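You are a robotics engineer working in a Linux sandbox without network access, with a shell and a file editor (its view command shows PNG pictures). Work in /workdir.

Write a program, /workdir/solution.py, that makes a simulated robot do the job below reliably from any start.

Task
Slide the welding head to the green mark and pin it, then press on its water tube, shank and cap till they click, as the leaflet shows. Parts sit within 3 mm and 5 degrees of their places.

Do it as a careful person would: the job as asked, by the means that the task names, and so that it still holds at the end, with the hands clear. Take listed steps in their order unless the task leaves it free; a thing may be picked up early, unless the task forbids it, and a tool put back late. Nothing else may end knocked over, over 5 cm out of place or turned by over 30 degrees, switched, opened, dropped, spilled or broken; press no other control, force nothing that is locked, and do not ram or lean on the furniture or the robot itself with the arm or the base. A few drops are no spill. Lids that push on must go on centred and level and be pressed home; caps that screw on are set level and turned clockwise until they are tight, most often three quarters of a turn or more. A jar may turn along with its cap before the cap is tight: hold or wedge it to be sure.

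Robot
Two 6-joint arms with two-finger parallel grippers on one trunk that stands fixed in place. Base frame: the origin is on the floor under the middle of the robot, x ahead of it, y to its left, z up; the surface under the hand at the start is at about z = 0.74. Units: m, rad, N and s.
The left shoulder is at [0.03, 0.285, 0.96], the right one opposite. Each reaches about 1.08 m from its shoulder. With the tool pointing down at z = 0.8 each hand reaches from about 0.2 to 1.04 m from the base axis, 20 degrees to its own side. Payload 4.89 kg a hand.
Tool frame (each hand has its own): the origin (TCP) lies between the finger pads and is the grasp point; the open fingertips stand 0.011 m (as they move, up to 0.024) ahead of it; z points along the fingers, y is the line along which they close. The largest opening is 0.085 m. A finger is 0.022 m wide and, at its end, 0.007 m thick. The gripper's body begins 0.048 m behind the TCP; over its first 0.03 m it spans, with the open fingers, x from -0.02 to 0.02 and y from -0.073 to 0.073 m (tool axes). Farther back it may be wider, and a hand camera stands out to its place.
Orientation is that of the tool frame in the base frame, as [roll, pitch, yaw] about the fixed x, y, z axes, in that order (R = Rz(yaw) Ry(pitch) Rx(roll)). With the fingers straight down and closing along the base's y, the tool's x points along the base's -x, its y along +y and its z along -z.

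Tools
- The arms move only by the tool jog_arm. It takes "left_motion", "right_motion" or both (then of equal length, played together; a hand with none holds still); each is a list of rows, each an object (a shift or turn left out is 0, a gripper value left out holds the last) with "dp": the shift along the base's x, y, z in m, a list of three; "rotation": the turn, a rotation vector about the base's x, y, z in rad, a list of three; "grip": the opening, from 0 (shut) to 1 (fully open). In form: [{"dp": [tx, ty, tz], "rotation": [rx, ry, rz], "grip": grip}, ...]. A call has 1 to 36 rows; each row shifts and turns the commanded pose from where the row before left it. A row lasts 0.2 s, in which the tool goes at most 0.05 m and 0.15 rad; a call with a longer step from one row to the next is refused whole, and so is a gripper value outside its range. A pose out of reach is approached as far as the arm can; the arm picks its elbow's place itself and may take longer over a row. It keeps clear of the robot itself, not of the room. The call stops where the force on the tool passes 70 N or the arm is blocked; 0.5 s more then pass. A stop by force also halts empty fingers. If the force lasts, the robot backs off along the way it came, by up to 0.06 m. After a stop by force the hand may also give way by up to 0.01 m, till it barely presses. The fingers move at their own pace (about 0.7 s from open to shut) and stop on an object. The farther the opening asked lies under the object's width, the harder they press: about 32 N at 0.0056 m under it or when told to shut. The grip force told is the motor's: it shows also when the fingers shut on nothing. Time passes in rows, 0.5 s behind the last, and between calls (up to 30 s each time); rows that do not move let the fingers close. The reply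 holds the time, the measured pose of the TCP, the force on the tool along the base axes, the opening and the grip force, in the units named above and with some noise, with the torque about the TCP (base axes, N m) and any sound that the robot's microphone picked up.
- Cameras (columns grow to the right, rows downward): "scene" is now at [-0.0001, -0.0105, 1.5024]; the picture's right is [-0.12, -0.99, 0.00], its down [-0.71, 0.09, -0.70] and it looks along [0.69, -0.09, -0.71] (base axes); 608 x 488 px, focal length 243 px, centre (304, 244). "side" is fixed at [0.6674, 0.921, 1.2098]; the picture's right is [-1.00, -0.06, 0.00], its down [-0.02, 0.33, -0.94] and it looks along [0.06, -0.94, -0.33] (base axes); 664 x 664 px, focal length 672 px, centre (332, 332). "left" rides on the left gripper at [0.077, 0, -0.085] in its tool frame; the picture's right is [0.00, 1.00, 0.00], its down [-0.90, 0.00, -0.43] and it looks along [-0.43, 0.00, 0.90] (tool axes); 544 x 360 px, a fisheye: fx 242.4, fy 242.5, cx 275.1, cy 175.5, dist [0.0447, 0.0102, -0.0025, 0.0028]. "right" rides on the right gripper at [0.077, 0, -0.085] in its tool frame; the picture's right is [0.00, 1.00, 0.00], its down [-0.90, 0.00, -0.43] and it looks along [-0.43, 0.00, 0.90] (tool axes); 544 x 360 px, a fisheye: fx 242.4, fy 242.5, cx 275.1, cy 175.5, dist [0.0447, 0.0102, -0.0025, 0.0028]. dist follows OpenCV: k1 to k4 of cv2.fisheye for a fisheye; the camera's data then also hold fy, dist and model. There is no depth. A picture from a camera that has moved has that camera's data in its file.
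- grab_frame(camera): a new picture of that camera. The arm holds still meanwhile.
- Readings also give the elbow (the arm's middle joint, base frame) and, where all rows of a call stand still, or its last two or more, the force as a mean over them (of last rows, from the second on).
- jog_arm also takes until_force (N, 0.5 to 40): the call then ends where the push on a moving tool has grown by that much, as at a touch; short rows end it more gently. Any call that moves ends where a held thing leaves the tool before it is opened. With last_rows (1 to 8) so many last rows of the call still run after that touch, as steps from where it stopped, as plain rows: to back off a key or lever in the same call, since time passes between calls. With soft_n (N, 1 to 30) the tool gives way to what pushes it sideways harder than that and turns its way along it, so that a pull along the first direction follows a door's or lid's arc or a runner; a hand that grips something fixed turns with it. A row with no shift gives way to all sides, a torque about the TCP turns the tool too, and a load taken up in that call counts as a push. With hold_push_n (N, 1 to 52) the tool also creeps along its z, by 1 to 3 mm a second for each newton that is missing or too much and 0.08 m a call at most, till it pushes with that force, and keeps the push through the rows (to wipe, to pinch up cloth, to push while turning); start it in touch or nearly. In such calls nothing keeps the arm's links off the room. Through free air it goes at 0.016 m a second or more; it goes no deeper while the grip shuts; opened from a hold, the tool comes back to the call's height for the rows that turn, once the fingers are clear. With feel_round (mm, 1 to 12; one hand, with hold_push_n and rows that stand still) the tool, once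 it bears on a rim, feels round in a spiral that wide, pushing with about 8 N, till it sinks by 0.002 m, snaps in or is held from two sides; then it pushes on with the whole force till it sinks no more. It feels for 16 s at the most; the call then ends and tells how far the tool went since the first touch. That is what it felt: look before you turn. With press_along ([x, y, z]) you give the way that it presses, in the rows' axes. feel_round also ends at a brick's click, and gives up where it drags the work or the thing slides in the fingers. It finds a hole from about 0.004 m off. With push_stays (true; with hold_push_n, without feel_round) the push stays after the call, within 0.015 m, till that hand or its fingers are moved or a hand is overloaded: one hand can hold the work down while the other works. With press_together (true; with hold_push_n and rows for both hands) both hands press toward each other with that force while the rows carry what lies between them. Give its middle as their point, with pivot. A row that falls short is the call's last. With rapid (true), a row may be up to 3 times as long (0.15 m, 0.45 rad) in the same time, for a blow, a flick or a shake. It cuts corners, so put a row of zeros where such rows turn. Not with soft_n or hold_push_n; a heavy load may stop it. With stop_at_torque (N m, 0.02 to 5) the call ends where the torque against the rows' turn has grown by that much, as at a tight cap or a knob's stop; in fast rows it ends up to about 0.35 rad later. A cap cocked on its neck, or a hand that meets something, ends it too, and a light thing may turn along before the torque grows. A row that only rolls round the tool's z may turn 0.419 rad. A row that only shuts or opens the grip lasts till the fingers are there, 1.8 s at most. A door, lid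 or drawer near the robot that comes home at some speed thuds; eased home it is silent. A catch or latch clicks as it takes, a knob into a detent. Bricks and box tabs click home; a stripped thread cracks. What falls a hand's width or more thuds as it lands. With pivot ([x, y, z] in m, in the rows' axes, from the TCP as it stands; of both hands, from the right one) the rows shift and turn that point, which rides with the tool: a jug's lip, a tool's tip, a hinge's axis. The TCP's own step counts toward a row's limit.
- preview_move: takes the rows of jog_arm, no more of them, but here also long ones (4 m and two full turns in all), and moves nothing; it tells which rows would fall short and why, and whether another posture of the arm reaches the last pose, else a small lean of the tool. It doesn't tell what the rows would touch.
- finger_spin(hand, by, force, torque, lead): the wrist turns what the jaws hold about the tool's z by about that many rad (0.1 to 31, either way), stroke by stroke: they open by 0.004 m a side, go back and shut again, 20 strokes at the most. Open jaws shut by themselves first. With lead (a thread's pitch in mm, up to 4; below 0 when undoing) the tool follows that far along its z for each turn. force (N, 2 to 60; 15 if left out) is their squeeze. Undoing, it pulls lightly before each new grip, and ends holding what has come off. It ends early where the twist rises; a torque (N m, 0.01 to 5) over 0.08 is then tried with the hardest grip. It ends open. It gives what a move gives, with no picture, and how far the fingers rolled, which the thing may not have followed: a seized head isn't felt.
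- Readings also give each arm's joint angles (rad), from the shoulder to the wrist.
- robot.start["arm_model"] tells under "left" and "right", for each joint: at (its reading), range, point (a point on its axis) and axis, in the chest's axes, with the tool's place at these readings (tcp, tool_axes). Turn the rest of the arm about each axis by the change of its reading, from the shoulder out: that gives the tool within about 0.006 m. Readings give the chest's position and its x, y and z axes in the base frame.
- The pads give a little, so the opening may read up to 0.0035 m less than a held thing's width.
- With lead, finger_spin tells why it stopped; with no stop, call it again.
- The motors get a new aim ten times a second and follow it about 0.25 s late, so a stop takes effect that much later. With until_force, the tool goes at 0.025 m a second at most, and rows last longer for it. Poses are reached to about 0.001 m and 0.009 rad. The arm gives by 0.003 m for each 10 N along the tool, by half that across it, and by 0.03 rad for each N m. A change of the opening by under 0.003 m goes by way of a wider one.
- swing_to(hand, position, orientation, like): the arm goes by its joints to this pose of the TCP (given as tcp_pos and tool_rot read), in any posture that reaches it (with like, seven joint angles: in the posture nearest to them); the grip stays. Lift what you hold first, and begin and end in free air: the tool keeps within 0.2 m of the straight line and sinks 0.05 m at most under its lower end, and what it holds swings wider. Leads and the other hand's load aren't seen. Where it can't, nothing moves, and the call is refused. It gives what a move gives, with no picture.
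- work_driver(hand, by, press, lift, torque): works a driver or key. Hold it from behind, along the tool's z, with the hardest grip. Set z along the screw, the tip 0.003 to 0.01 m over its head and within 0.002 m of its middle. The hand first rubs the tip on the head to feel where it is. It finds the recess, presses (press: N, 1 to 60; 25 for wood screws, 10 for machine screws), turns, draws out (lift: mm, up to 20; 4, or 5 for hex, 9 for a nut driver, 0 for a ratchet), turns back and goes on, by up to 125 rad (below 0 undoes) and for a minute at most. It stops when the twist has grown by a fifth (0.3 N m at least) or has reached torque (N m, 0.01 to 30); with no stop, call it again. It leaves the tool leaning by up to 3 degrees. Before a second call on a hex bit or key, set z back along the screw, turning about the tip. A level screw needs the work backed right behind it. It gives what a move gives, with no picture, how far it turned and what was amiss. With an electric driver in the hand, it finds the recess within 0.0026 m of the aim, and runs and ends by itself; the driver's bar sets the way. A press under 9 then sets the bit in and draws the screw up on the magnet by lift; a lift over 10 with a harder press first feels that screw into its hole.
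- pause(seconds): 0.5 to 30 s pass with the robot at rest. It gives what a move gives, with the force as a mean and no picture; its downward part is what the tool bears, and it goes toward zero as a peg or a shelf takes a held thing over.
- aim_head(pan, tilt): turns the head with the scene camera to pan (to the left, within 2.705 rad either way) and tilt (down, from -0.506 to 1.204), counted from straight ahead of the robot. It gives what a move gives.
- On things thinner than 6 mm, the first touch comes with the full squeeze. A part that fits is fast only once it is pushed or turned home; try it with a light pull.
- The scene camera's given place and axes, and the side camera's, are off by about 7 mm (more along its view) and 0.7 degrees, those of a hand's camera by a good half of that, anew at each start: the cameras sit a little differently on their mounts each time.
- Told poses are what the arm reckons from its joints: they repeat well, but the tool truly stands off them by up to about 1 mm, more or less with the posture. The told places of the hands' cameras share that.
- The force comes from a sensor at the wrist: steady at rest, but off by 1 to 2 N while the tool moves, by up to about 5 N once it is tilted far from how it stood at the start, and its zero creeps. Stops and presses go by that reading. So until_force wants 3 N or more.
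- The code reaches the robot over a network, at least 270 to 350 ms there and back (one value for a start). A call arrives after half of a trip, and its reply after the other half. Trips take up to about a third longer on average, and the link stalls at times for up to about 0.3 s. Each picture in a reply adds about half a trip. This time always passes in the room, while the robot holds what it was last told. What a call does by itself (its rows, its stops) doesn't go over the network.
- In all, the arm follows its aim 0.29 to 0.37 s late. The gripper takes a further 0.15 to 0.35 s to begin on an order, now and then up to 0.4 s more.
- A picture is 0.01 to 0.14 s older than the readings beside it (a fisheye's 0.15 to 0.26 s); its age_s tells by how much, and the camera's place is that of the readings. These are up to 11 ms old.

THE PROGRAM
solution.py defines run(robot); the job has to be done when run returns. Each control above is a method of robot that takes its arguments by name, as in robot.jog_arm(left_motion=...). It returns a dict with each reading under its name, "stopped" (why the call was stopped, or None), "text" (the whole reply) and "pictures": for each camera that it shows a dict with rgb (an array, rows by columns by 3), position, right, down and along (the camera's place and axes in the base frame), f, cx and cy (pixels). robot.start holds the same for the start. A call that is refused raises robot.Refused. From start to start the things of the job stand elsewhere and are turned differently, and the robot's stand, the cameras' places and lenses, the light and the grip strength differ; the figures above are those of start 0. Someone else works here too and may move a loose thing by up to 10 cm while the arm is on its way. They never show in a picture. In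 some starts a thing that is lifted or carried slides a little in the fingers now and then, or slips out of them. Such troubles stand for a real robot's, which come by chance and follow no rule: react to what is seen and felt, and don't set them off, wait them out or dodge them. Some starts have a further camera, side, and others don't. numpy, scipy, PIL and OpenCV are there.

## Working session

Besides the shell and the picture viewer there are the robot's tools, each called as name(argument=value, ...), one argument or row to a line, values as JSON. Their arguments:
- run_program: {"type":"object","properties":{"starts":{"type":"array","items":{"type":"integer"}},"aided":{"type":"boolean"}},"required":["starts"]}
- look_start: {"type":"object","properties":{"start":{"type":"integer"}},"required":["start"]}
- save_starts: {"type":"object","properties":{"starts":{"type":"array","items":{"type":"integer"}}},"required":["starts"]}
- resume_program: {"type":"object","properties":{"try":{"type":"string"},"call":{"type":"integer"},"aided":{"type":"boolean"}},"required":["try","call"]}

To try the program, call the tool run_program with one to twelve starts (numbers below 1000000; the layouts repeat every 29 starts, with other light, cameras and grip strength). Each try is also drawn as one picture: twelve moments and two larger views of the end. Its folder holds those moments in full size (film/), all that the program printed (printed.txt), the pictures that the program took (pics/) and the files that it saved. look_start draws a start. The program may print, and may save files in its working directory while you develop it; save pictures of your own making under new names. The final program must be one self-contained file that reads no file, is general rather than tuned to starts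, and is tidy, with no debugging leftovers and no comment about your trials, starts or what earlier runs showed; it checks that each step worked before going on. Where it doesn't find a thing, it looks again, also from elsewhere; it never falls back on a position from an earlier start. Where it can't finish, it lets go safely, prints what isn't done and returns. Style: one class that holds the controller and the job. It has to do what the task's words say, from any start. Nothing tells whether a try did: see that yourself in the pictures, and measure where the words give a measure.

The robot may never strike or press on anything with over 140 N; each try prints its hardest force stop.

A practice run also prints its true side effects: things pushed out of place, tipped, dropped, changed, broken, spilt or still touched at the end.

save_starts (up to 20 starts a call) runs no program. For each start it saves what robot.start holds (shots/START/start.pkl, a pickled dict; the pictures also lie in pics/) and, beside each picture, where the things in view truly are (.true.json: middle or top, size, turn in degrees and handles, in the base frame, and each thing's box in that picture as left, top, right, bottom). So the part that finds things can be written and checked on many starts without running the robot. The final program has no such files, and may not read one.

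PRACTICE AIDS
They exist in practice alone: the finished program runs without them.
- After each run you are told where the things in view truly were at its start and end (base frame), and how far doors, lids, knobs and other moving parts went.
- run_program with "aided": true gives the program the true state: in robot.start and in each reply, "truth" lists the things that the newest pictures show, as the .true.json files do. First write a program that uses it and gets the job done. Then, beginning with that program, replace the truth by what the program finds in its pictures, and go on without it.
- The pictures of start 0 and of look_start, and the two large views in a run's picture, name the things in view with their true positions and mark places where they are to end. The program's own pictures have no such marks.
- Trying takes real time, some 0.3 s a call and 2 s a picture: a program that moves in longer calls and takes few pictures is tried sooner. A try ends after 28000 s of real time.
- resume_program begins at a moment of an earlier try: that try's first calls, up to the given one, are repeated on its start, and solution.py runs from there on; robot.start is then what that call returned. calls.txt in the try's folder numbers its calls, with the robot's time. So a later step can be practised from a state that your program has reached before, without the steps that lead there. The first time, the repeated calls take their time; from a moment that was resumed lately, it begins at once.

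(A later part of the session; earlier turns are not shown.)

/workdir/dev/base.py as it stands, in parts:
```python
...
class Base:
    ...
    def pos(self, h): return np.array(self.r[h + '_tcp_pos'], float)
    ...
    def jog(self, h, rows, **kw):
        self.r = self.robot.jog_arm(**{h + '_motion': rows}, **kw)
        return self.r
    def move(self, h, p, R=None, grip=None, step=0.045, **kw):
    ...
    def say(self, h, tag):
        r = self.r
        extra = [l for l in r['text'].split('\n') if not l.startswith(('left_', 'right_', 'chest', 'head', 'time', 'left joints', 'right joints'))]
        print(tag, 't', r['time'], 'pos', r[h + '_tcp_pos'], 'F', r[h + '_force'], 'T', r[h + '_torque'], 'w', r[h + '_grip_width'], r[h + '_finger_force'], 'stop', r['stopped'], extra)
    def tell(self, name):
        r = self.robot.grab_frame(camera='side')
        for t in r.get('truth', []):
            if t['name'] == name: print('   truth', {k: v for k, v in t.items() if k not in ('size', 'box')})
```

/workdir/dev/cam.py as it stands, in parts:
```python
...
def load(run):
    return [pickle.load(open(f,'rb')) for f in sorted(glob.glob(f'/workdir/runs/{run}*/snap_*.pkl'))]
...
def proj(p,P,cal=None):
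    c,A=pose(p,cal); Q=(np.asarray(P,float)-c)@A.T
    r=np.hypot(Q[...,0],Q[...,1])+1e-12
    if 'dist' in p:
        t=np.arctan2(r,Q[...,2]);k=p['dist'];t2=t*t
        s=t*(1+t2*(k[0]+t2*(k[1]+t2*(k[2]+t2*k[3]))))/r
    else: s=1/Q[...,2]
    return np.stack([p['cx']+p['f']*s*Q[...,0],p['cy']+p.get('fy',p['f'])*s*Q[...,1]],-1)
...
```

resume_program(
  try="runs/006_start28",
  call=47,
  aided=true,
)

```text
start 28: the program ran to its end; ended at 223 s after 107 calls; force stops 0; side effects: none; picture: runs/007_start28/film.png
truly, at the start (base frame, m): locking pin middle [0.593, -0.257, 0.765], turned -105.0 degrees; brass water tube middle [0.479, -0.218, 0.78], turned -121.0 degrees; copper shank middle [0.826, -0.047, 0.788], turned -44.0 degrees; copper tip cap middle [0.723, -0.105, 0.75], turned -148.0 degrees; welding head middle [0.565, 0.175, 0.792], slid to 0.0 (shut 0.0, open 0.05); grey parts holder middle [0.479, -0.218, 0.752], turned -121.0 degrees; leaflet middle [0.832, 0.286, 0.873], turned -83.0 degrees
truly, at the end (base frame, m): locking pin middle [0.543, 0.005, 0.776], turned -101.0 degrees; brass water tube middle [0.565, 0.049, 0.834], turned -135.0 degrees; copper shank middle [0.565, 0.049, 0.85], turned -44.0 degrees; copper tip cap middle [0.565, 0.049, 0.899], turned -150.0 degrees; welding head middle [0.565, 0.124, 0.792], slid to 0.0505 (shut 0.0, open 0.05); grey parts holder middle [0.478, -0.218, 0.752], turned -121.0 degrees; leaflet middle [0.832, 0.286, 0.873], turned -83.0 degrees
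truly, parts that move: welding head slides from 0 (shut) to 50 (open) mm: 0 at the start, -0.6 to 51 on the way, 50.5 at the end
ch as was asked; the commanded pose now lies on the row's line, as far along as the tool got ["stopped in row 9 (right hand): the force on the tool changed by as much as was asked; the commanded pose now lies on the row's line, as far along as the tool got"]
   foot [0.0002 0.0004 0.1505]
   truth {'name': 'copper tip cap', 'centre': [0.565, 0.05, 0.9], 'yaw': -149.0, 'tilt': 0, 'foot_top_z': [0.89, 0.911]}
feel t 201.9 pos [0.5625, 0.0483, 0.9166] F [-0.6, 1.7, 0.7] T [-0.09, 0.06, -0.02] w 0.0159 21.6 stop stopped in row 5 (right hand): it sank and bears again, or is held from two sides; the commanded pose is now the measured one ['the right tool went since the first touch: [0.0007, -0.0017, 0.0003]', 'stopped in row 5 (right hand): it sank and bears again, or is held from two sides; the commanded pose is now the measured one']
   foot [ 0.0008 -0.0013  0.1505]
   truth {'name': 'copper tip cap', 'centre': [0.566, 0.048, 0.901], 'yaw': -149.0, 'tilt': 1, 'foot_top_z': [0.89, 0.911]}
push 10 t 204.9 pos [0.562, 0.0487, 0.9154] F [-4.8, 2.7, 9.5] T [-0.14, 0.0, -0.01] w 0.0159 21.9 stop None ['heard: snap']
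   foot [ 0.0003 -0.0009  0.1493]
   truth {'name': 'copper tip cap', 'centre': [0.565, 0.049, 0.899], 'yaw': -149.0, 'tilt': 0, 'foot_top_z': [0.889, 0.909]}
push 15 t 207.8 pos [0.5621, 0.0488, 0.9149] F [-4.4, 1.6, 14.1] T [-0.07, 0.13, -0.01] w 0.0159 22.3 stop None []
   foot [ 0.0004 -0.0008  0.1488]
   truth {'name': 'copper tip cap', 'centre': [0.565, 0.049, 0.899], 'yaw': -149.0, 'tilt': 0, 'foot_top_z': [0.889, 0.909]}
push 20 t 210.9 pos [0.5629, 0.0488, 0.9115] F [-1.8, 1.5, 18.5] T [-0.09, 0.09, 0.03] w 0.0155 21.9 stop None []
   foot [ 0.0012 -0.0008  0.1454]
   truth {'name': 'copper tip cap', 'centre': [0.565, 0.049, 0.899], 'yaw': -150.0, 'tilt': 0, 'foot_top_z': [0.889, 0.909]}
push 25 t 213.9 pos [0.563, 0.0488, 0.911] F [-2.9, 1.1, 24.2] T [-0.18, 0.04, 0.01] w 0.0155 21.8 stop None []
   foot [ 0.0013 -0.0008  0.1449]
   truth {'name': 'copper tip cap', 'centre': [0.565, 0.049, 0.899], 'yaw': -150.0, 'tilt': 0, 'foot_top_z': [0.889, 0.909]}
push 30 t 216.9 pos [0.5635, 0.0488, 0.9057] F [-0.8, -0.2, 28.2] T [-0.01, 0.1, 0.03] w 0.0178 21.5 stop None []
   foot [ 0.0018 -0.0008  0.1396]
   truth {'name': 'copper tip cap', 'centre': [0.565, 0.049, 0.899], 'yaw': -150.0, 'tilt': 0, 'foot_top_z': [0.889, 0.909]}
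   truth {'name': 'copper tip cap', 'centre': [0.565, 0.049, 0.899], 'yaw': -150.0, 'tilt': 0, 'foot_top_z': [0.889, 0.909]}
```

```bash
cd /workdir && sed -e 's/; the commanded pose[^]]*//' -e 's/\["stopped in.*//' runs/007_start28/printed.txt | cut -c1-260
```

```text
brass water tube t 81.2 pos [0.4762, -0.2177, 0.8093] F [0.1, 0.5, 0.1] T [-0.04, 0.03, -0.01] w 0.0059 20.3 stop None []
   truth {'name': 'brass water tube', 'centre': [0.564, 0.051, 0.866], 'yaw': -134.0, 'tilt': 0, 'foot_top_z': [0.832, 0.9]}
over t 91.5 pos [0.5619, 0.0504, 0.8876] F [-0.1, 0.9, -0.3] T [-0.07, -0.02, -0.01] w 0.0056 20.3 stop None []
touch t 95.2 pos [0.5626, 0.0502, 0.8636] F [0.4, 0.6, 0.9] T [-0.06, -0.03, 0.0] w 0.0056 20.3 stop stopped in row 15 (right hand): the force on the tool changed by as much as was asked]
   foot [ 0.0004 -0.0001  0.0603]
   truth {'name': 'brass water tube', 'centre': [0.565, 0.05, 0.834], 'yaw': -134.0, 'tilt': 0, 'foot_top_z': [0.8, 0.868]}
feel t 103.9 pos [0.5638, 0.0485, 0.8632] F [-2.8, 1.4, 0.0] T [-0.13, -0.09, -0.02] w 0.0056 20.0 stop stopped in row 5 (right hand): it sank and bears again, or is held from two sides]', 'stopped in row 5 (right hand): it sank and bears again, or is held fro
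   foot [ 0.0016 -0.0018  0.0599]
   truth {'name': 'brass water tube', 'centre': [0.566, 0.049, 0.834], 'yaw': -135.0, 'tilt': 1, 'foot_top_z': [0.8, 0.868]}
push 10 t 106.9 pos [0.5638, 0.0485, 0.8632] F [-4.7, 1.0, 9.8] T [-0.1, 0.01, -0.02] w 0.0056 20.1 stop None []
   foot [ 0.0016 -0.0018  0.0599]
   truth {'name': 'brass water tube', 'centre': [0.566, 0.049, 0.834], 'yaw': -134.0, 'tilt': 1, 'foot_top_z': [0.8, 0.868]}
push 15 t 109.9 pos [0.5638, 0.0489, 0.8632] F [-6.2, -1.6, 16.6] T [-0.2, 0.08, -0.02] w 0.0056 20.2 stop None []
   foot [ 0.0016 -0.0014  0.0599]
   truth {'name': 'brass water tube', 'centre': [0.566, 0.049, 0.834], 'yaw': -135.0, 'tilt': 1, 'foot_top_z': [0.8, 0.868]}
push 20 t 112.8 pos [0.5648, 0.0487, 0.8565] F [-2.2, 0.4, 15.9] T [-0.13, 0.18, -0.01] w 0.0056 20.7 stop None []
   foot [ 0.0026 -0.0016  0.0532]
   truth {'name': 'brass water tube', 'centre': [0.565, 0.049, 0.834], 'yaw': -135.0, 'tilt': 1, 'foot_top_z': [0.8, 0.868]}
push 25 t 115.8 pos [0.5659, 0.0487, 0.8448] F [-1.7, -0.4, 23.7] T [-0.24, 0.08, 0.0] w 0.0056 20.6 stop None []
   foot [ 0.0037 -0.0016  0.0415]
   truth {'name': 'brass water tube', 'centre': [0.565, 0.049, 0.834], 'yaw': -135.0, 'tilt': 1, 'foot_top_z': [0.8, 0.868]}
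push 30 t 118.7 pos [0.5659, 0.0488, 0.8447] F [-3.9, -1.5, 31.8] T [-0.34, 0.11, -0.04] w 0.0056 20.4 stop None []
   foot [ 0.0037 -0.0015  0.0414]
   truth {'name': 'brass water tube', 'centre': [0.565, 0.049, 0.834], 'yaw': -135.0, 'tilt': 0, 'foot_top_z': [0.8, 0.868]}
   truth {'name': 'brass water tube', 'centre': [0.565, 0.049, 0.834], 'yaw': -135.0, 'tilt': 0, 'foot_top_z': [0.8, 0.868]}
copper shank t 134.2 pos [0.8222, -0.0469, 0.8032] F [-0.2, 0.9, -0.8] T [-0.17, -0.03, -0.03] w 0.0244 21.6 stop None []
   truth {'name': 'copper shank', 'centre': [0.565, 0.05, 0.919], 'yaw': -44.0, 'tilt': 0, 'foot_top_z': [0.871, 0.967]}
over t 142.6 pos [0.561, 0.0495, 0.9249] F [0.0, 0.6, -2.5] T [-0.04, 0.02, -0.01] w 0.0244 21.8 stop None []
touch t 147.1 pos [0.5611, 0.0502, 0.8892] F [0.8, 1.1, -2.4] T [-0.1, 0.14, -0.02] w 0.0244 21.7 stop None []
   foot [-0.0001  0.0001  0.086 ]
touch t 150.6 pos [0.5616, 0.0496, 0.8665] F [0.0, 0.1, -2.3] T [0.03, 0.01, 0.02] w 0.0244 21.8 stop stopped in row 13 (right hand): the force on the tool changed by as much as was asked]
   foot [ 0.0004 -0.0005  0.0633]
   truth {'name': 'copper shank', 'centre': [0.565, 0.05, 0.852], 'yaw': -44.0, 'tilt': 0, 'foot_top_z': [0.803, 0.9]}
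feel t 153.2 pos [0.5614, 0.0498, 0.8653] F [-0.4, 1.1, -2.4] T [-0.12, -0.06, -0.04] w 0.0244 21.7 stop stopped in row 5 (right hand): it sank and bears again, or is held from two sides]', 'heard: snap', 'stopped in row 5 (right hand): it sank and bears again
   foot [ 0.0002 -0.0003  0.0621]
   truth {'name': 'copper shank', 'centre': [0.565, 0.05, 0.85], 'yaw': -44.0, 'tilt': 0, 'foot_top_z': [0.802, 0.899]}
push 10 t 156.2 pos [0.5613, 0.0498, 0.8652] F [-3.0, -1.0, 6.7] T [-0.08, -0.07, -0.02] w 0.0244 22.3 stop None []
   foot [ 0.0001 -0.0003  0.062 ]
   truth {'name': 'copper shank', 'centre': [0.565, 0.05, 0.85], 'yaw': -44.0, 'tilt': 0, 'foot_top_z': [0.802, 0.899]}
push 15 t 159.1 pos [0.5616, 0.05, 0.8641] F [-2.7, -1.7, 11.8] T [-0.1, 0.06, -0.03] w 0.0244 22.0 stop None []
   foot [ 0.0004 -0.0001  0.0609]
   truth {'name': 'copper shank', 'centre': [0.565, 0.05, 0.85], 'yaw': -44.0, 'tilt': 0, 'foot_top_z': [0.802, 0.899]}
push 20 t 162.1 pos [0.5621, 0.0508, 0.8593] F [-1.7, -1.6, 16.8] T [-0.13, -0.05, -0.05] w 0.0244 21.9 stop None []
   foot [0.0009 0.0007 0.0561]
   truth {'name': 'copper shank', 'centre': [0.565, 0.051, 0.85], 'yaw': -44.0, 'tilt': 0, 'foot_top_z': [0.802, 0.899]}
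push 25 t 165.1 pos [0.562, 0.0508, 0.8591] F [-2.0, -0.6, 21.3] T [-0.09, 0.09, -0.04] w 0.0244 22.3 stop None []
   foot [0.0008 0.0007 0.0559]
   truth {'name': 'copper shank', 'centre': [0.565, 0.051, 0.85], 'yaw': -44.0, 'tilt': 0, 'foot_top_z': [0.802, 0.899]}
push 30 t 168.0 pos [0.562, 0.0509, 0.859] F [-3.5, -2.8, 28.6] T [0.0, 0.12, -0.01] w 0.0244 21.9 stop None []
   foot [0.0008 0.0008 0.0558]
   truth {'name': 'copper shank', 'centre': [0.565, 0.051, 0.85], 'yaw': -44.0, 'tilt': 0, 'foot_top_z': [0.802, 0.899]}
   truth {'name': 'copper shank', 'centre': [0.565, 0.051, 0.85], 'yaw': -44.0, 'tilt': 0, 'foot_top_z': [0.802, 0.899]}
copper tip cap t 182.2 pos [0.7197, -0.1054, 0.7661] F [-0.7, 1.6, 4.9] T [-0.01, 0.08, -0.04] w 0.0159 21.8 stop None []
   truth {'name': 'copper tip cap', 'centre': [0.565, 0.05, 0.92], 'yaw': -149.0, 'tilt': 0, 'foot_top_z': [0.91, 0.93]}
over t 190.3 pos [0.5619, 0.0489, 0.9288] F [-0.2, 1.1, 0.1] T [-0.11, 0.0, -0.02] w 0.0159 21.7 stop None []
touch t 192.9 pos [0.5619, 0.05, 0.9166] F [-0.4, 1.3, 0.2] T [0.0, -0.08, 0.0] w 0.0159 21.8 stop stopped in row 9 (right hand): the force on the tool changed by as much as was asked]
   foot [0.0002 0.0004 0.1505]
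   truth {'name': 'copper tip cap', 'centre': [0.565, 0.05, 0.9], 'yaw': -149.0, 'tilt': 0, 'foot_top_z': [0.89, 0.911]}
feel t 201.9 pos [0.5625, 0.0483, 0.9166] F [-0.6, 1.7, 0.7] T [-0.09, 0.06, -0.02] w 0.0159 21.6 stop stopped in row 5 (right hand): it sank and bears again, or is held from two sides]', 'stopped in row 5 (right hand): it sank and bears again, or is held from
   foot [ 0.0008 -0.0013  0.1505]
   truth {'name': 'copper tip cap', 'centre': [0.566, 0.048, 0.901], 'yaw': -149.0, 'tilt': 1, 'foot_top_z': [0.89, 0.911]}
push 10 t 204.9 pos [0.562, 0.0487, 0.9154] F [-4.8, 2.7, 9.5] T [-0.14, 0.0, -0.01] w 0.0159 21.9 stop None ['heard: snap']
   foot [ 0.0003 -0.0009  0.1493]
   truth {'name': 'copper tip cap', 'centre': [0.565, 0.049, 0.899], 'yaw': -149.0, 'tilt': 0, 'foot_top_z': [0.889, 0.909]}
push 15 t 207.8 pos [0.5621, 0.0488, 0.9149] F [-4.4, 1.6, 14.1] T [-0.07, 0.13, -0.01] w 0.0159 22.3 stop None []
   foot [ 0.0004 -0.0008  0.1488]
   truth {'name': 'copper tip cap', 'centre': [0.565, 0.049, 0.899], 'yaw': -149.0, 'tilt': 0, 'foot_top_z': [0.889, 0.909]}
push 20 t 210.9 pos [0.5629, 0.0488, 0.9115] F [-1.8, 1.5, 18.5] T [-0.09, 0.09, 0.03] w 0.0155 21.9 stop None []
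   foot [ 0.0012 -0.0008  0.1454]
   truth {'name': 'copper tip cap', 'centre': [0.565, 0.049, 0.899], 'yaw': -150.0, 'tilt': 0, 'foot_top_z': [0.889, 0.909]}
push 25 t 213.9 pos [0.563, 0.0488, 0.911] F [-2.9, 1.1, 24.2] T [-0.18, 0.04, 0.01] w 0.0155 21.8 stop None []
   foot [ 0.0013 -0.0008  0.1449]
   truth {'name': 'copper tip cap', 'centre': [0.565, 0.049, 0.899], 'yaw': -150.0, 'tilt': 0, 'foot_top_z': [0.889, 0.909]}
push 30 t 216.9 pos [0.5635, 0.0488, 0.9057] F [-0.8, -0.2, 28.2] T [-0.01, 0.1, 0.03] w 0.0178 21.5 stop None []
   foot [ 0.0018 -0.0008  0.1396]
   truth {'name': 'copper tip cap', 'centre': [0.565, 0.049, 0.899], 'yaw': -150.0, 'tilt': 0, 'foot_top_z': [0.889, 0.909]}
   truth {'name': 'copper tip cap', 'centre': [0.565, 0.049, 0.899], 'yaw': -150.0, 'tilt': 0, 'foot_top_z': [0.889, 0.909]}
```

View /workdir/runs/007_start28/film.png

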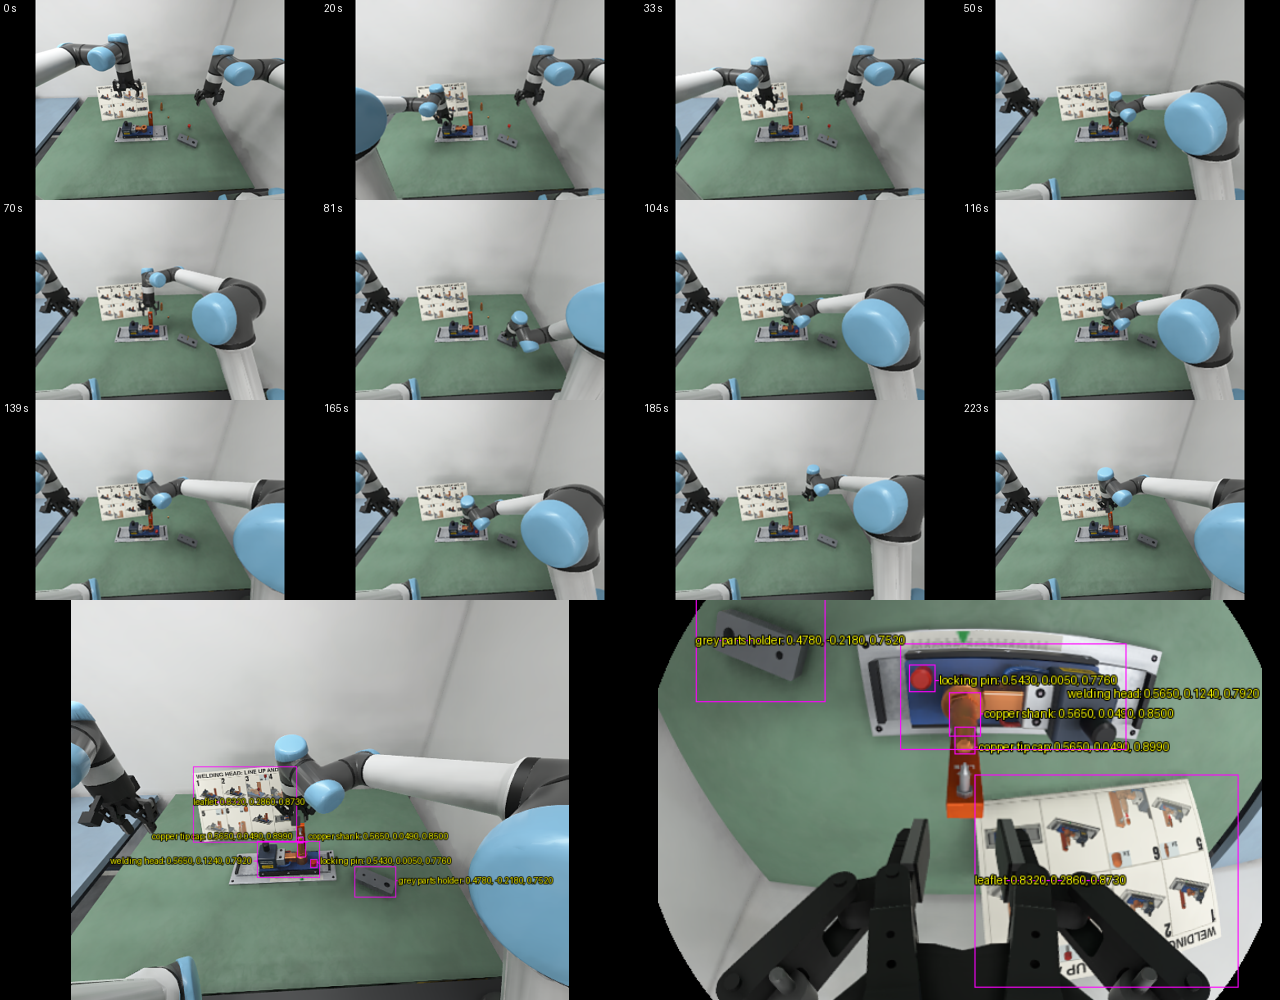

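```bash
cd /workdir/dev && cat > g5.py <<'EOF'
from cam import *
S=load('007');cal=np.load('cal005.npy')
print(len(S))
out=[]
for s in [S[0]]+[load('005')[3],load('005')[4]]:
    p=s['pic'];k=12
    x=(25-np.arange(50*k)/k)*1e-3
    P=np.array([0.565,0.05 if s is S[0] else 0.1,0.801])+x[:,None,None]*np.array([1.,0,0])+x[None,:,None]*np.array([0,1.,0])
    q=proj(p,P,cal).astype(np.float32);im=cv2.remap(p['rgb'],q[...,0],q[...,1],cv2.INTER_CUBIC)
    for ss in range(-10,11,5): im[::6,(25+ss)*k]=(0,0,255);im[(25+ss)*k,::6]=(0,0,255)
    out.append(im)
cv2.imwrite('../v/a.png',np.hstack(out)[...,::-1])
ims=[cv2.resize(s['pic']['rgb'][::-1,::-1][40:300,170:370],None,fx=1.35,fy=1.35,interpolation=cv2.INTER_CUBIC) for s in S[1:]]
cv2.imwrite('../v/b.png',np.vstack([np.hstack(ims[i:i+7]) for i in (0,7,14)])[...,::-1])
EOF
python3 g5.py
```

```text
22
```

View /workdir/v/a.png

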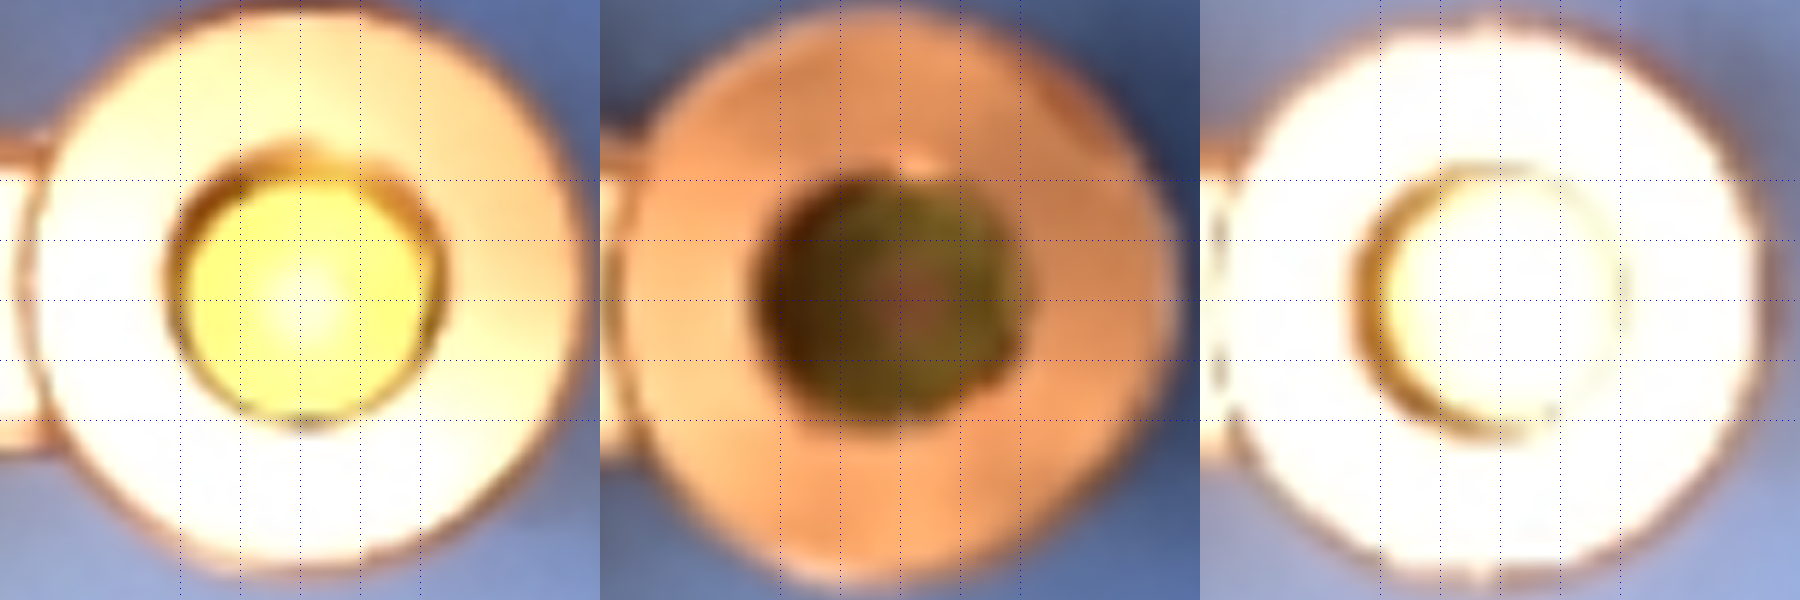

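View /workdir/v/b.png

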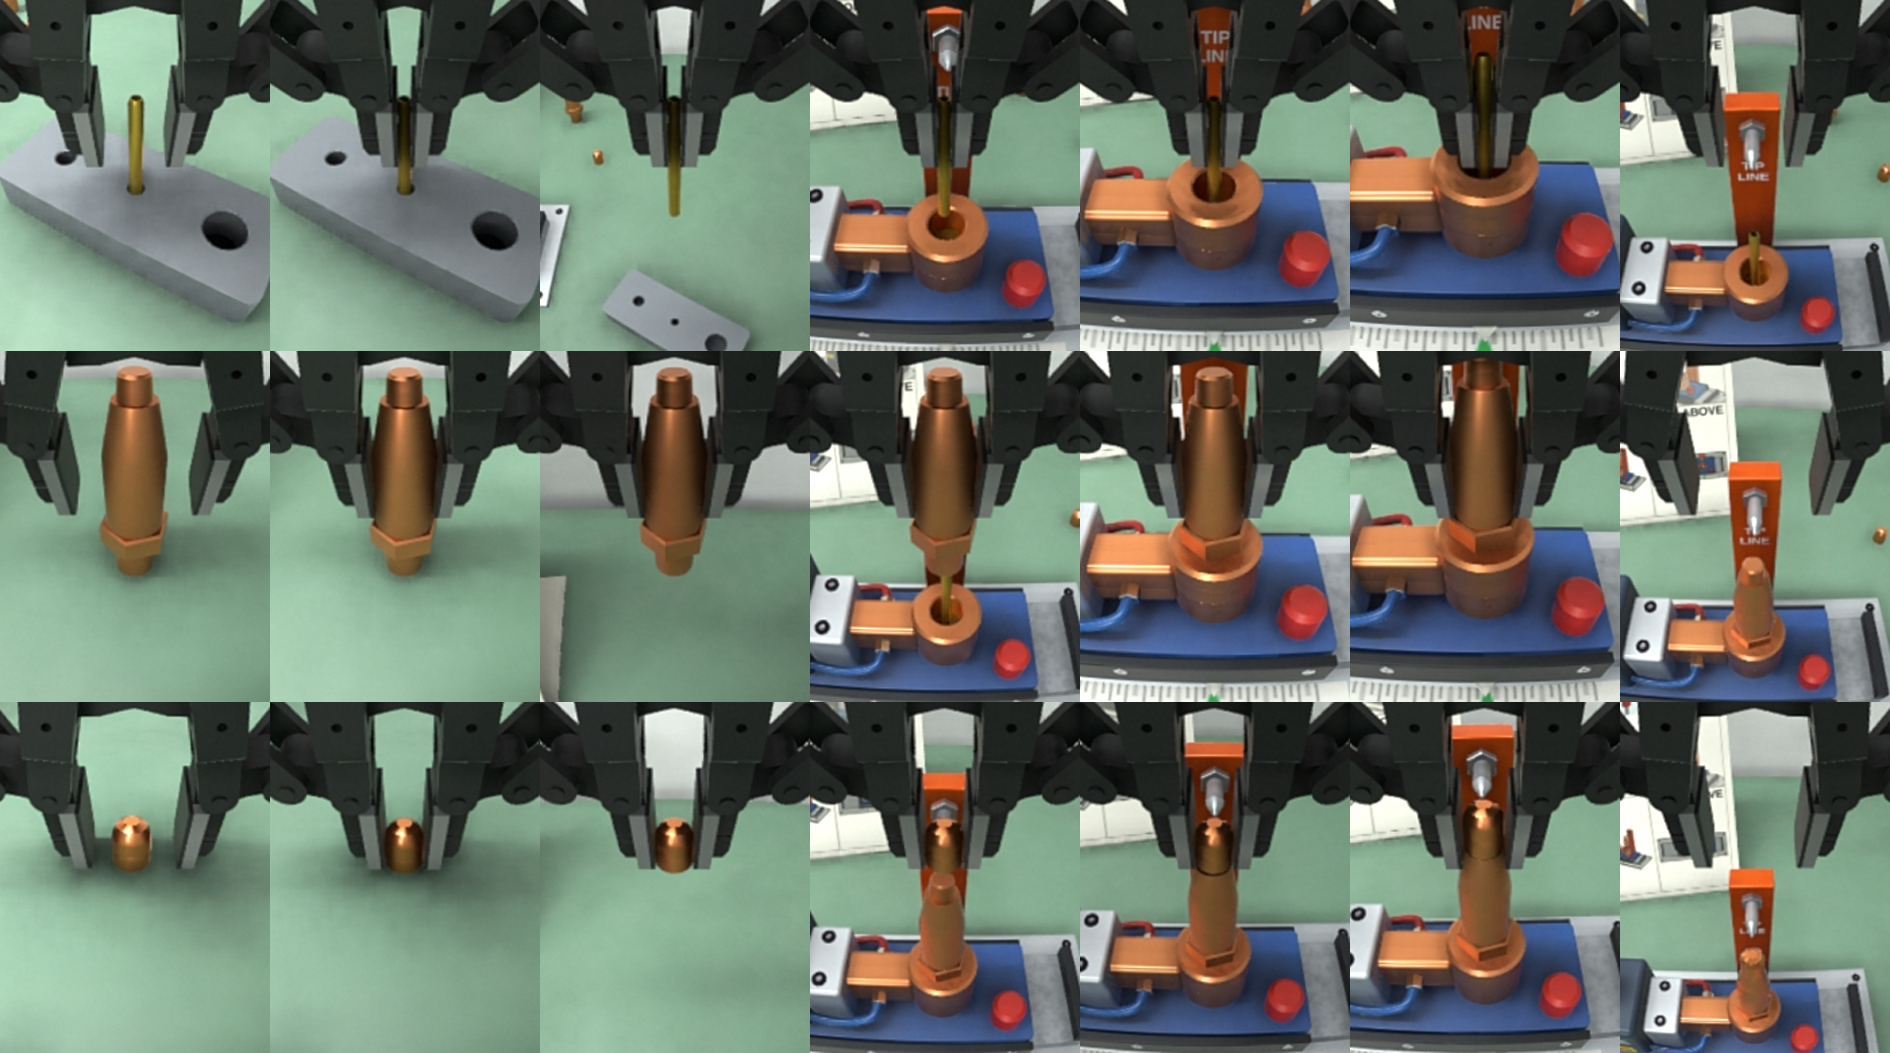

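```bash
cd /workdir && grep -n -o -E "^(touch|feel|push [0-9]+|over) t [0-9.]+|heard: [a-z ,]+" runs/007_start28/printed.txt runs/006_start28/printed.txt | cut -d: -f2- | paste -sd' ' | fold -w 200
```

```text
3:over t 91.5 4:touch t 95.2 4:heard: snap 7:feel t 103.9 10:push 10 t 106.9 13:push 15 t 109.9 16:push 20 t 112.8 19:push 25 t 115.8 22:push 30 t 118.7 28:over t 142.6 29:touch t 147.1 31:touch t 150
.6 34:feel t 153.2 34:heard: snap 37:push 10 t 156.2 40:push 15 t 159.1 43:push 20 t 162.1 46:push 25 t 165.1 49:push 30 t 168.0 55:over t 190.3 56:touch t 192.9 59:feel t 201.9 62:push 10 t 204.9 62:
heard: snap 65:push 15 t 207.8 68:push 20 t 210.9 71:push 25 t 213.9 74:push 30 t 216.9 11:over t 49.8 12:touch t 54.2 14:feel t 62.5
```

```bash
cd /workdir && python3 - <<'EOF'
import re
s=open('dev/base.py').read()
s=s.replace("""        print(tag, 't', r['time'], 'pos', r[h + '_tcp_pos'], 'F', r[h + '_force'], 'T', r[h + '_torque'], 'w', r[h + '_grip_width'], r[h + '_finger_force'], 'stop', r['stopped'], extra)""",
"""        extra = [l.split(';')[0].replace('(right hand)', '').replace('the force on the tool changed by as much as was asked', 'TOUCH') for l in extra]
        print(tag, 't', r['time'], 'pos', r[h + '_tcp_pos'], 'F', r[h + '_force'], 'w', r[h + '_grip_width'], r[h + '_finger_force'], extra)""")
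open('dev/base.py','w').write(s)
EOF
awk '$2>86 && $2<97' runs/007_start28/calls.txt; awk '$2>137 && $2<148' runs/007_start28/calls.txt; awk '$2>186 && $2<194' runs/007_start28/calls.txt
cat > dev/e5.py <<'EOF'
def run(robot):
    b = Base(robot); h = 'right'
    print({k: v for k, v in robot.start.items() if k not in ('pictures', 'text', 'truth', 'arm_model')})
    p0 = b.pos(h); z0 = 0.084
    print(p0)
    for dx, dy in ((0, -6), (0, -4.5), (0, -3.5), (0, -2.5), (0, -1.7), (0, -1)):
        b.move(h, p0 + [dx * 1e-3, dy * 1e-3, -0.008])
        b.jog(h, [{'dp': [0, 0, -0.001]}] * 24, until_force=3); b.say(h, 'touch %s' % dy); print('   foot', (b.pos(h) - p0 + [0, 0, z0]).round(4))
        if 'heard' in b.r['text']: break
        b.move(h, b.pos(h) + [0, 0, 0.01])
    b.jog(h, [{}] * 6, hold_push_n=8, press_along=[0, 0, -1]); b.say(h, 'push'); print('   foot', (b.pos(h) - p0 + [0, 0, z0]).round(4))
    b.tell('brass water tube')
    for i in range(6):
        b.jog(h, [{'dp': [0, 0, 0.0006]}, {}, {}, {}]); b.say(h, 'pull'); print('   foot', (b.pos(h) - p0 + [0, 0, z0]).round(4))
    b.tell('brass water tube')
    b.jog(h, [{'dp': [0, 0, 0.001]}] * 10 + [{}] * 3); b.say(h, 'pull')
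    b.tell('brass water tube')
EOF
cat dev/base.py dev/e5.py > solution.py
```

```text
61 87.2 s jog_arm
62 89.5 s jog_arm
63 89.8 s grab_frame
64 90.2 s grab_frame
65 91.5 s jog_arm
66 95.2 s jog_arm
67 95.5 s grab_frame
68 96.0 s grab_frame
95 139.3 s jog_arm
96 140.6 s jog_arm
97 140.9 s grab_frame
98 141.3 s grab_frame
99 142.6 s jog_arm
100 147.1 s jog_arm
130 187.2 s jog_arm
131 188.3 s jog_arm
132 188.6 s grab_frame
133 189.0 s grab_frame
134 190.3 s jog_arm
135 192.9 s jog_arm
136 193.2 s grab_frame
137 193.7 s grab_frame
```

resume_program(
  try="runs/007_start28",
  call=65,
  aided=true,
)

```text
start 28: the program ran to its end; ended at 140 s after 25 calls; force stops 0; side effects: wh tube is still touched; picture: runs/008_start28/film.png
truly, at the start (base frame, m): locking pin middle [0.593, -0.257, 0.765], turned -105.0 degrees; brass water tube middle [0.479, -0.218, 0.78], turned -121.0 degrees; copper shank middle [0.826, -0.047, 0.788], turned -44.0 degrees; copper tip cap middle [0.723, -0.105, 0.75], turned -148.0 degrees; welding head middle [0.565, 0.175, 0.792], slid to 0.0 (shut 0.0, open 0.05); grey parts holder middle [0.479, -0.218, 0.752], turned -121.0 degrees; leaflet middle [0.832, 0.286, 0.873], turned -83.0 degrees
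truly, at the end (base frame, m): locking pin middle [0.543, 0.005, 0.776], turned -102.0 degrees; brass water tube middle [0.564, 0.049, 0.843], turned -121.0 degrees; copper shank middle [0.826, -0.047, 0.788], turned -44.0 degrees; copper tip cap middle [0.723, -0.105, 0.75], turned -148.0 degrees; welding head middle [0.565, 0.124, 0.792], slid to 0.0501 (shut 0.0, open 0.05); grey parts holder middle [0.478, -0.218, 0.752], turned -121.0 degrees; leaflet middle [0.832, 0.286, 0.873], turned -83.0 degrees
truly, parts that move: welding head slides from 0 (shut) to 50 (open) mm: 0 at the start, 0 to 50.1 on the way, 50.1 at the end
75], 'right_tool_rot': [3.14, 0.258, -3.136], 'right_force': [-0.2, 0.9, -0.3], 'right_torque': [-0.07, -0.02, -0.01], 'right_grip_width': 0.0059, 'right_finger_force': 20.2, 'right_joint angles': [0.609, 0.524, 0.0, 1.667, 2.407, 1.716, 0.588], 'right_elbow': [0.2313, -0.293, 1.328], "right joints allow a turn about the tool's z of": [2.443, -3.665], 'chest position': [-0.0, -0.0001, 0.9601], 'chest axes': [[1.0, 0.0, 0.0], [0.0, 1.0, 0.0], [0.0, 0.0, 1.0]], 'head pan, tilt': [-0.031, 0.674]}
[0.562  0.0505 0.8875]
touch -6 t 96.9 pos [0.5625, 0.0447, 0.8646] F [-0.1, 1.0, 0.4] w 0.0059 20.6 ['stopped in row 18 : TOUCH']
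   foot [ 0.0005 -0.0058  0.0611]
touch -4.5 t 103.5 pos [0.5625, 0.046, 0.8646] F [-0.1, 0.9, 1.0] w 0.0059 20.9 ['stopped in row 18 : TOUCH']
   foot [ 0.0005 -0.0045  0.0611]
touch -3.5 t 110.0 pos [0.562, 0.0473, 0.8646] F [-0.2, 0.1, 0.8] w 0.0059 20.5 ['stopped in row 17 : TOUCH']
   foot [ 0.     -0.0032  0.0611]
touch -2.5 t 116.5 pos [0.5623, 0.0481, 0.8645] F [0.3, -0.1, 0.1] w 0.0059 20.1 ['stopped in row 17 : TOUCH']
   foot [ 0.0003 -0.0024  0.061 ]
touch -1.7 t 123.2 pos [0.5623, 0.0497, 0.8636] F [0.4, 1.7, -0.1] w 0.0059 20.2 ['heard: snap', 'stopped in row 18 : TOUCH']
   foot [ 0.0003 -0.0008  0.0601]
push t 125.2 pos [0.5623, 0.0495, 0.8635] F [-1.7, 2.8, 7.6] w 0.0059 20.2 []
   foot [ 0.0003 -0.001   0.06  ]
   truth {'name': 'brass water tube', 'centre': [0.565, 0.05, 0.834], 'yaw': -121.0, 'tilt': 0, 'foot_top_z': [0.8, 0.868]}
pull t 127.4 pos [0.5623, 0.0493, 0.8636] F [-1.0, 2.1, 6.2] w 0.0059 20.0 []
   foot [ 0.0003 -0.0012  0.0601]
pull t 129.0 pos [0.5623, 0.0493, 0.8635] F [-0.9, 2.0, 6.4] w 0.0059 20.3 []
   foot [ 0.0003 -0.0012  0.06  ]
pull t 130.8 pos [0.562, 0.0492, 0.8635] F [1.5, 3.2, 3.6] w 0.0059 21.1 []
   foot [ 0.     -0.0013  0.06  ]
pull t 132.4 pos [0.562, 0.0492, 0.8635] F [1.4, 3.4, 3.5] w 0.0059 20.0 []
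   foot [ 0.     -0.0013  0.06  ]
pull t 134.2 pos [0.5621, 0.0494, 0.8636] F [0.2, 1.9, 2.6] w 0.0059 20.2 []
   foot [ 0.0001 -0.0011  0.0601]
pull t 135.9 pos [0.5621, 0.0494, 0.8636] F [0.0, 2.0, 2.6] w 0.0059 19.8 []
   foot [ 0.0001 -0.0011  0.0601]
   truth {'name': 'brass water tube', 'centre': [0.565, 0.05, 0.834], 'yaw': -121.0, 'tilt': 0, 'foot_top_z': [0.8, 0.868]}
pull t 139.8 pos [0.5616, 0.0486, 0.8728] F [0.1, 1.0, -0.9] w 0.0059 19.8 ['heard: pop']
   truth {'name': 'brass water tube', 'centre': [0.564, 0.049, 0.843], 'yaw': -121.0, 'tilt': 0, 'foot_top_z': [0.809, 0.877]}
```

```bash
cd /workdir && cat > dev/e6.py <<'EOF'
def run(robot):
    b = Base(robot); h = 'right'
    p0 = b.pos(h); z0 = 0.122
    b.move(h, p0 + [0, 0, 0.012]); z0 += 0.012; p0 = p0 + [0, 0, 0.012]
    def foot(): print('   foot', (b.pos(h) - p0 + [0, 0, z0]).round(4))
    for dx, dy in ((0, -5), (0, -3.5), (0, -2.5), (0, -1.7)):
        b.move(h, p0 + [dx * 1e-3, dy * 1e-3, 0])
        b.jog(h, [{'dp': [0, 0, -0.0025]}] * 32, until_force=3); b.say(h, 'touch %s' % dy); foot(); b.tell('copper shank')
        if 'heard' in b.r['text'] or b.pos(h)[2] < p0[2] - 0.066: break
        b.move(h, b.pos(h) + [0, 0, 0.006])
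        b.move(h, [*b.pos(h)[:2], p0[2]])
    b.jog(h, [{}] * 6, hold_push_n=8, press_along=[0, 0, -1]); b.say(h, 'push'); foot()
    b.tell('copper shank')
    for f in (3, 5, 7, 10, 14):
        b.jog(h, [{'dp': [0, 0, 0.0005]}] * 24, until_force=f); b.say(h, 'pull %d' % f); foot()
        if 'heard' in b.r['text']: break
    b.tell('copper shank')
EOF
cat dev/base.py dev/e6.py > solution.py
```

```text
(no output)
```

resume_program(
  try="runs/007_start28",
  call=99,
  aided=true,
)

```text
start 28: the program ran to its end; ended at 178 s after 12 calls; force stops 0; side effects: wh shank is still touched; picture: runs/009_start28/film.png
truly, at the start (base frame, m): locking pin middle [0.593, -0.257, 0.765], turned -105.0 degrees; brass water tube middle [0.479, -0.218, 0.78], turned -121.0 degrees; copper shank middle [0.826, -0.047, 0.788], turned -44.0 degrees; copper tip cap middle [0.723, -0.105, 0.75], turned -148.0 degrees; welding head middle [0.565, 0.175, 0.792], slid to 0.0 (shut 0.0, open 0.05); grey parts holder middle [0.479, -0.218, 0.752], turned -121.0 degrees; leaflet middle [0.832, 0.286, 0.873], turned -83.0 degrees
truly, at the end (base frame, m): locking pin middle [0.543, 0.005, 0.776], turned -101.0 degrees; brass water tube middle [0.565, 0.05, 0.834], turned -134.0 degrees; copper shank middle [0.564, 0.046, 0.964], turned -44.0 degrees; copper tip cap middle [0.723, -0.105, 0.75], turned -148.0 degrees; welding head middle [0.565, 0.124, 0.792], slid to 0.0502 (shut 0.0, open 0.05); grey parts holder middle [0.478, -0.218, 0.752], turned -121.0 degrees; leaflet middle [0.832, 0.286, 0.873], turned -83.0 degrees
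truly, parts that move: welding head slides from 0 (shut) to 50 (open) mm: 0 at the start, 0 to 50.9 on the way, 50.2 at the end
touch -5 t 150.4 pos [0.5617, 0.0457, 0.9314] F [-0.3, -0.2, -1.9] w 0.0244 21.9 ['heard: snap', 'stopped in row 4 : TOUCH']
   foot [ 0.0007 -0.0051  0.1286]
   truth {'name': 'copper shank', 'centre': [0.565, 0.046, 0.916], 'yaw': -44.0, 'tilt': 0, 'foot_top_z': [0.868, 0.965]}
push t 153.0 pos [0.5615, 0.046, 0.9313] F [-0.2, 0.0, 4.8] w 0.0244 21.8 []
   foot [ 0.0005 -0.0048  0.1285]
   truth {'name': 'copper shank', 'centre': [0.565, 0.046, 0.916], 'yaw': -44.0, 'tilt': 0, 'foot_top_z': [0.868, 0.965]}
pull 3 t 154.8 pos [0.5616, 0.0459, 0.9314] F [0.1, 1.0, -3.1] w 0.0244 22.7 ['stopped in row 2 : TOUCH']
   foot [ 0.0006 -0.0049  0.1286]
pull 5 t 160.5 pos [0.5614, 0.0459, 0.9431] F [-0.2, 0.7, -3.1] w 0.0244 21.7 []
   foot [ 0.0004 -0.0049  0.1403]
pull 7 t 166.2 pos [0.5609, 0.0464, 0.9558] F [-0.4, 1.0, -3.6] w 0.0244 22.0 []
   foot [-1.00e-04 -4.40e-03  1.53e-01]
pull 10 t 171.9 pos [0.5613, 0.0459, 0.967] F [0.4, 1.0, -3.0] w 0.0244 21.9 []
   foot [ 0.0003 -0.0049  0.1642]
pull 14 t 177.6 pos [0.5607, 0.0463, 0.9795] F [-0.5, 0.6, -3.2] w 0.0244 21.9 []
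   foot [-0.0003 -0.0045  0.1767]
   truth {'name': 'copper shank', 'centre': [0.564, 0.046, 0.964], 'yaw': -44.0, 'tilt': 0, 'foot_top_z': [0.916, 1.013]}
```

```bash
cd /workdir && cat > dev/e7.py <<'EOF'
def run(robot):
    b = Base(robot); h = 'right'
    p0 = b.pos(h); z0 = 0.162
    def foot(): print('   foot', (b.pos(h) - p0 + [0, 0, z0]).round(4))
    for dx, dy in ((0, -4), (3, 0), (-3, 0), (0, 3), (0, -2), (2, 0), (-2, 0), (0, 2), (0,1)):
        b.move(h, p0 + [dx * 1e-3, dy * 1e-3, 0])
        b.jog(h, [{'dp': [0, 0, -0.001]}] * 16, until_force=3); b.say(h, 'touch %s %s' % (dx, dy)); foot(); b.tell('copper tip cap')
        if 'heard' in b.r['text']: break
        b.move(h, [*b.pos(h)[:2], p0[2]])
    b.jog(h, [{}] * 6, hold_push_n=8, press_along=[0, 0, -1]); b.say(h, 'push'); foot()
    for f in (3, 5, 7, 10, 14):
        b.jog(h, [{'dp': [0, 0, 0.0005]}] * 24, until_force=f); b.say(h, 'pull %d' % f); foot()
        if 'heard' in b.r['text']: break
    b.tell('copper tip cap')
EOF
cat dev/base.py dev/e7.py > solution.py
```

```text
(no output)
```

resume_program(
  try="runs/007_start28",
  call=134,
  aided=true,
)

```text
start 28: the program ran to its end; ended at 272 s after 43 calls; force stops 0; side effects: wh cap is still touched; picture: runs/010_start28/film.png
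truly, at the start (base frame, m): locking pin middle [0.593, -0.257, 0.765], turned -105.0 degrees; brass water tube middle [0.479, -0.218, 0.78], turned -121.0 degrees; copper shank middle [0.826, -0.047, 0.788], turned -44.0 degrees; copper tip cap middle [0.723, -0.105, 0.75], turned -148.0 degrees; welding head middle [0.565, 0.175, 0.792], slid to 0.0 (shut 0.0, open 0.05); grey parts holder middle [0.479, -0.218, 0.752], turned -121.0 degrees; leaflet middle [0.832, 0.286, 0.873], turned -83.0 degrees
truly, at the end (base frame, m): locking pin middle [0.543, 0.005, 0.776], turned -101.0 degrees; brass water tube middle [0.565, 0.05, 0.835], turned -134.0 degrees; copper shank middle [0.565, 0.05, 0.85], turned -44.0 degrees; copper tip cap middle [0.566, 0.048, 0.948], turned -150.0 degrees; welding head middle [0.565, 0.125, 0.792], slid to 0.05 (shut 0.0, open 0.05); grey parts holder middle [0.478, -0.218, 0.752], turned -121.0 degrees; leaflet middle [0.832, 0.286, 0.873], turned -83.0 degrees
truly, parts that move: welding head slides from 0 (shut) to 50 (open) mm: 0 at the start, 0 to 50.9 on the way, 50 at the end
048, 0.909], 'yaw': -150.0, 'tilt': 0, 'foot_top_z': [0.899, 0.919]}
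touch 0 3 t 218.1 pos [0.5609, 0.0506, 0.9165] F [-0.1, 0.6, 0.2] w 0.0155 21.7 ['stopped in row 14 : TOUCH']
   foot [-0.0004  0.0026  0.15  ]
   truth {'name': 'copper tip cap', 'centre': [0.565, 0.051, 0.9], 'yaw': -150.0, 'tilt': 0, 'foot_top_z': [0.89, 0.91]}
touch 0 -2 t 222.7 pos [0.5606, 0.0461, 0.9249] F [-0.3, 1.0, 0.7] w 0.0155 22.0 ['stopped in row 6 : TOUCH']
   foot [-0.0007 -0.0019  0.1584]
   truth {'name': 'copper tip cap', 'centre': [0.565, 0.046, 0.909], 'yaw': -150.0, 'tilt': 0, 'foot_top_z': [0.899, 0.919]}
touch 2 0 t 227.5 pos [0.5631, 0.048, 0.9249] F [0.2, 0.2, -0.2] w 0.0155 21.9 ['stopped in row 7 : TOUCH']
   foot [0.0018 0.     0.1584]
   truth {'name': 'copper tip cap', 'centre': [0.567, 0.048, 0.909], 'yaw': -150.0, 'tilt': 0, 'foot_top_z': [0.899, 0.919]}
touch -2 0 t 232.4 pos [0.559, 0.0479, 0.925] F [-0.1, 1.2, 1.1] w 0.0155 21.4 ['stopped in row 7 : TOUCH']
   foot [-2.300e-03 -1.000e-04  1.585e-01]
   truth {'name': 'copper tip cap', 'centre': [0.563, 0.048, 0.909], 'yaw': -150.0, 'tilt': 0, 'foot_top_z': [0.899, 0.919]}
touch 0 2 t 239.0 pos [0.5612, 0.0497, 0.9166] F [-0.1, 1.0, 0.4] w 0.0155 22.2 ['stopped in row 16 : TOUCH']
   foot [-1.000e-04  1.700e-03  1.501e-01]
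   truth {'name': 'copper tip cap', 'centre': [0.565, 0.05, 0.9], 'yaw': -150.0, 'tilt': 0, 'foot_top_z': [0.89, 0.91]}
touch 0 1 t 243.8 pos [0.5617, 0.049, 0.924] F [-0.8, 1.2, 0.7] w 0.0155 21.7 ['stopped in row 7 : TOUCH']
   foot [0.0004 0.001  0.1575]
   truth {'name': 'copper tip cap', 'centre': [0.566, 0.049, 0.908], 'yaw': -150.0, 'tilt': 0, 'foot_top_z': [0.898, 0.918]}
push t 247.6 pos [0.5613, 0.0495, 0.9166] F [-2.7, 3.1, 5.1] w 0.0155 21.9 []
   foot [0.     0.0015 0.1501]
pull 3 t 249.0 pos [0.5611, 0.0496, 0.9168] F [-0.5, 0.9, 0.2] w 0.0155 21.4 ['stopped in row 3 : TOUCH']
   foot [-0.0002  0.0016  0.1503]
pull 5 t 254.8 pos [0.562, 0.0491, 0.9287] F [0.2, 0.3, -0.6] w 0.0155 21.9 []
   foot [0.0007 0.0011 0.1622]
pull 7 t 260.5 pos [0.5617, 0.0489, 0.9407] F [-0.3, 0.4, -0.7] w 0.0155 22.8 []
   foot [0.0004 0.0009 0.1742]
pull 10 t 266.2 pos [0.5616, 0.0485, 0.9526] F [-0.2, 0.6, -1.3] w 0.0155 21.5 []
   foot [0.0003 0.0005 0.1861]
pull 14 t 271.9 pos [0.5616, 0.0483, 0.9648] F [0.6, 0.6, -0.7] w 0.0155 21.4 []
   foot [0.0003 0.0003 0.1983]
   truth {'name': 'copper tip cap', 'centre': [0.566, 0.048, 0.948], 'yaw': -150.0, 'tilt': 0, 'foot_top_z': [0.938, 0.958]}
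```

```bash
cd /workdir && cat > dev/e8.py <<'EOF'
def run(robot):
    b = Base(robot); h = 'right'
    p0 = b.pos(h); z0 = 0.084
    def foot(): return str((b.pos(h) - p0 + [0, 0, z0]).round(4))
    def seat():
        b.move(h, p0 + [0.0005, -0.0005, -0.018])
        b.jog(h, [{'dp': [0, 0, -0.0003]}] * 30, until_force=2); b.say(h, 'touch ' + foot())
        for f in (2, 3, 4, 6, 8, 10):
            if 'snap' in b.r['text']: break
            b.jog(h, [{}] * 6, hold_push_n=f, press_along=[0, 0, -1]); b.say(h, 'push %d ' % f + foot())
        b.tell('brass water tube')
    seat()
    for i in range(14):
        b.jog(h, [{'dp': [0, 0, 0.0008]}, {}, {}, {}]); b.say(h, 'pull ' + foot())
        if 'pop' in b.r['text']: break
    seat()
    for i in range(8):
        b.jog(h, [{'dp': [0.0008, 0, 0]}, {}, {}, {}]); b.say(h, 'side x ' + foot())
        if 'pop' in b.r['text']: break
    b.tell('brass water tube')
    b.move(h, p0 + [0.0005, -0.0005, -0.024])
    for i in range(8):
        b.jog(h, [{'dp': [0, 0.0008, 0]}, {}, {}, {}]); b.say(h, 'side y ' + foot())
        if 'pop' in b.r['text']: break
    b.tell('brass water tube')
EOF
cat dev/base.py dev/e8.py > solution.py
```

```text
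(no output)
```

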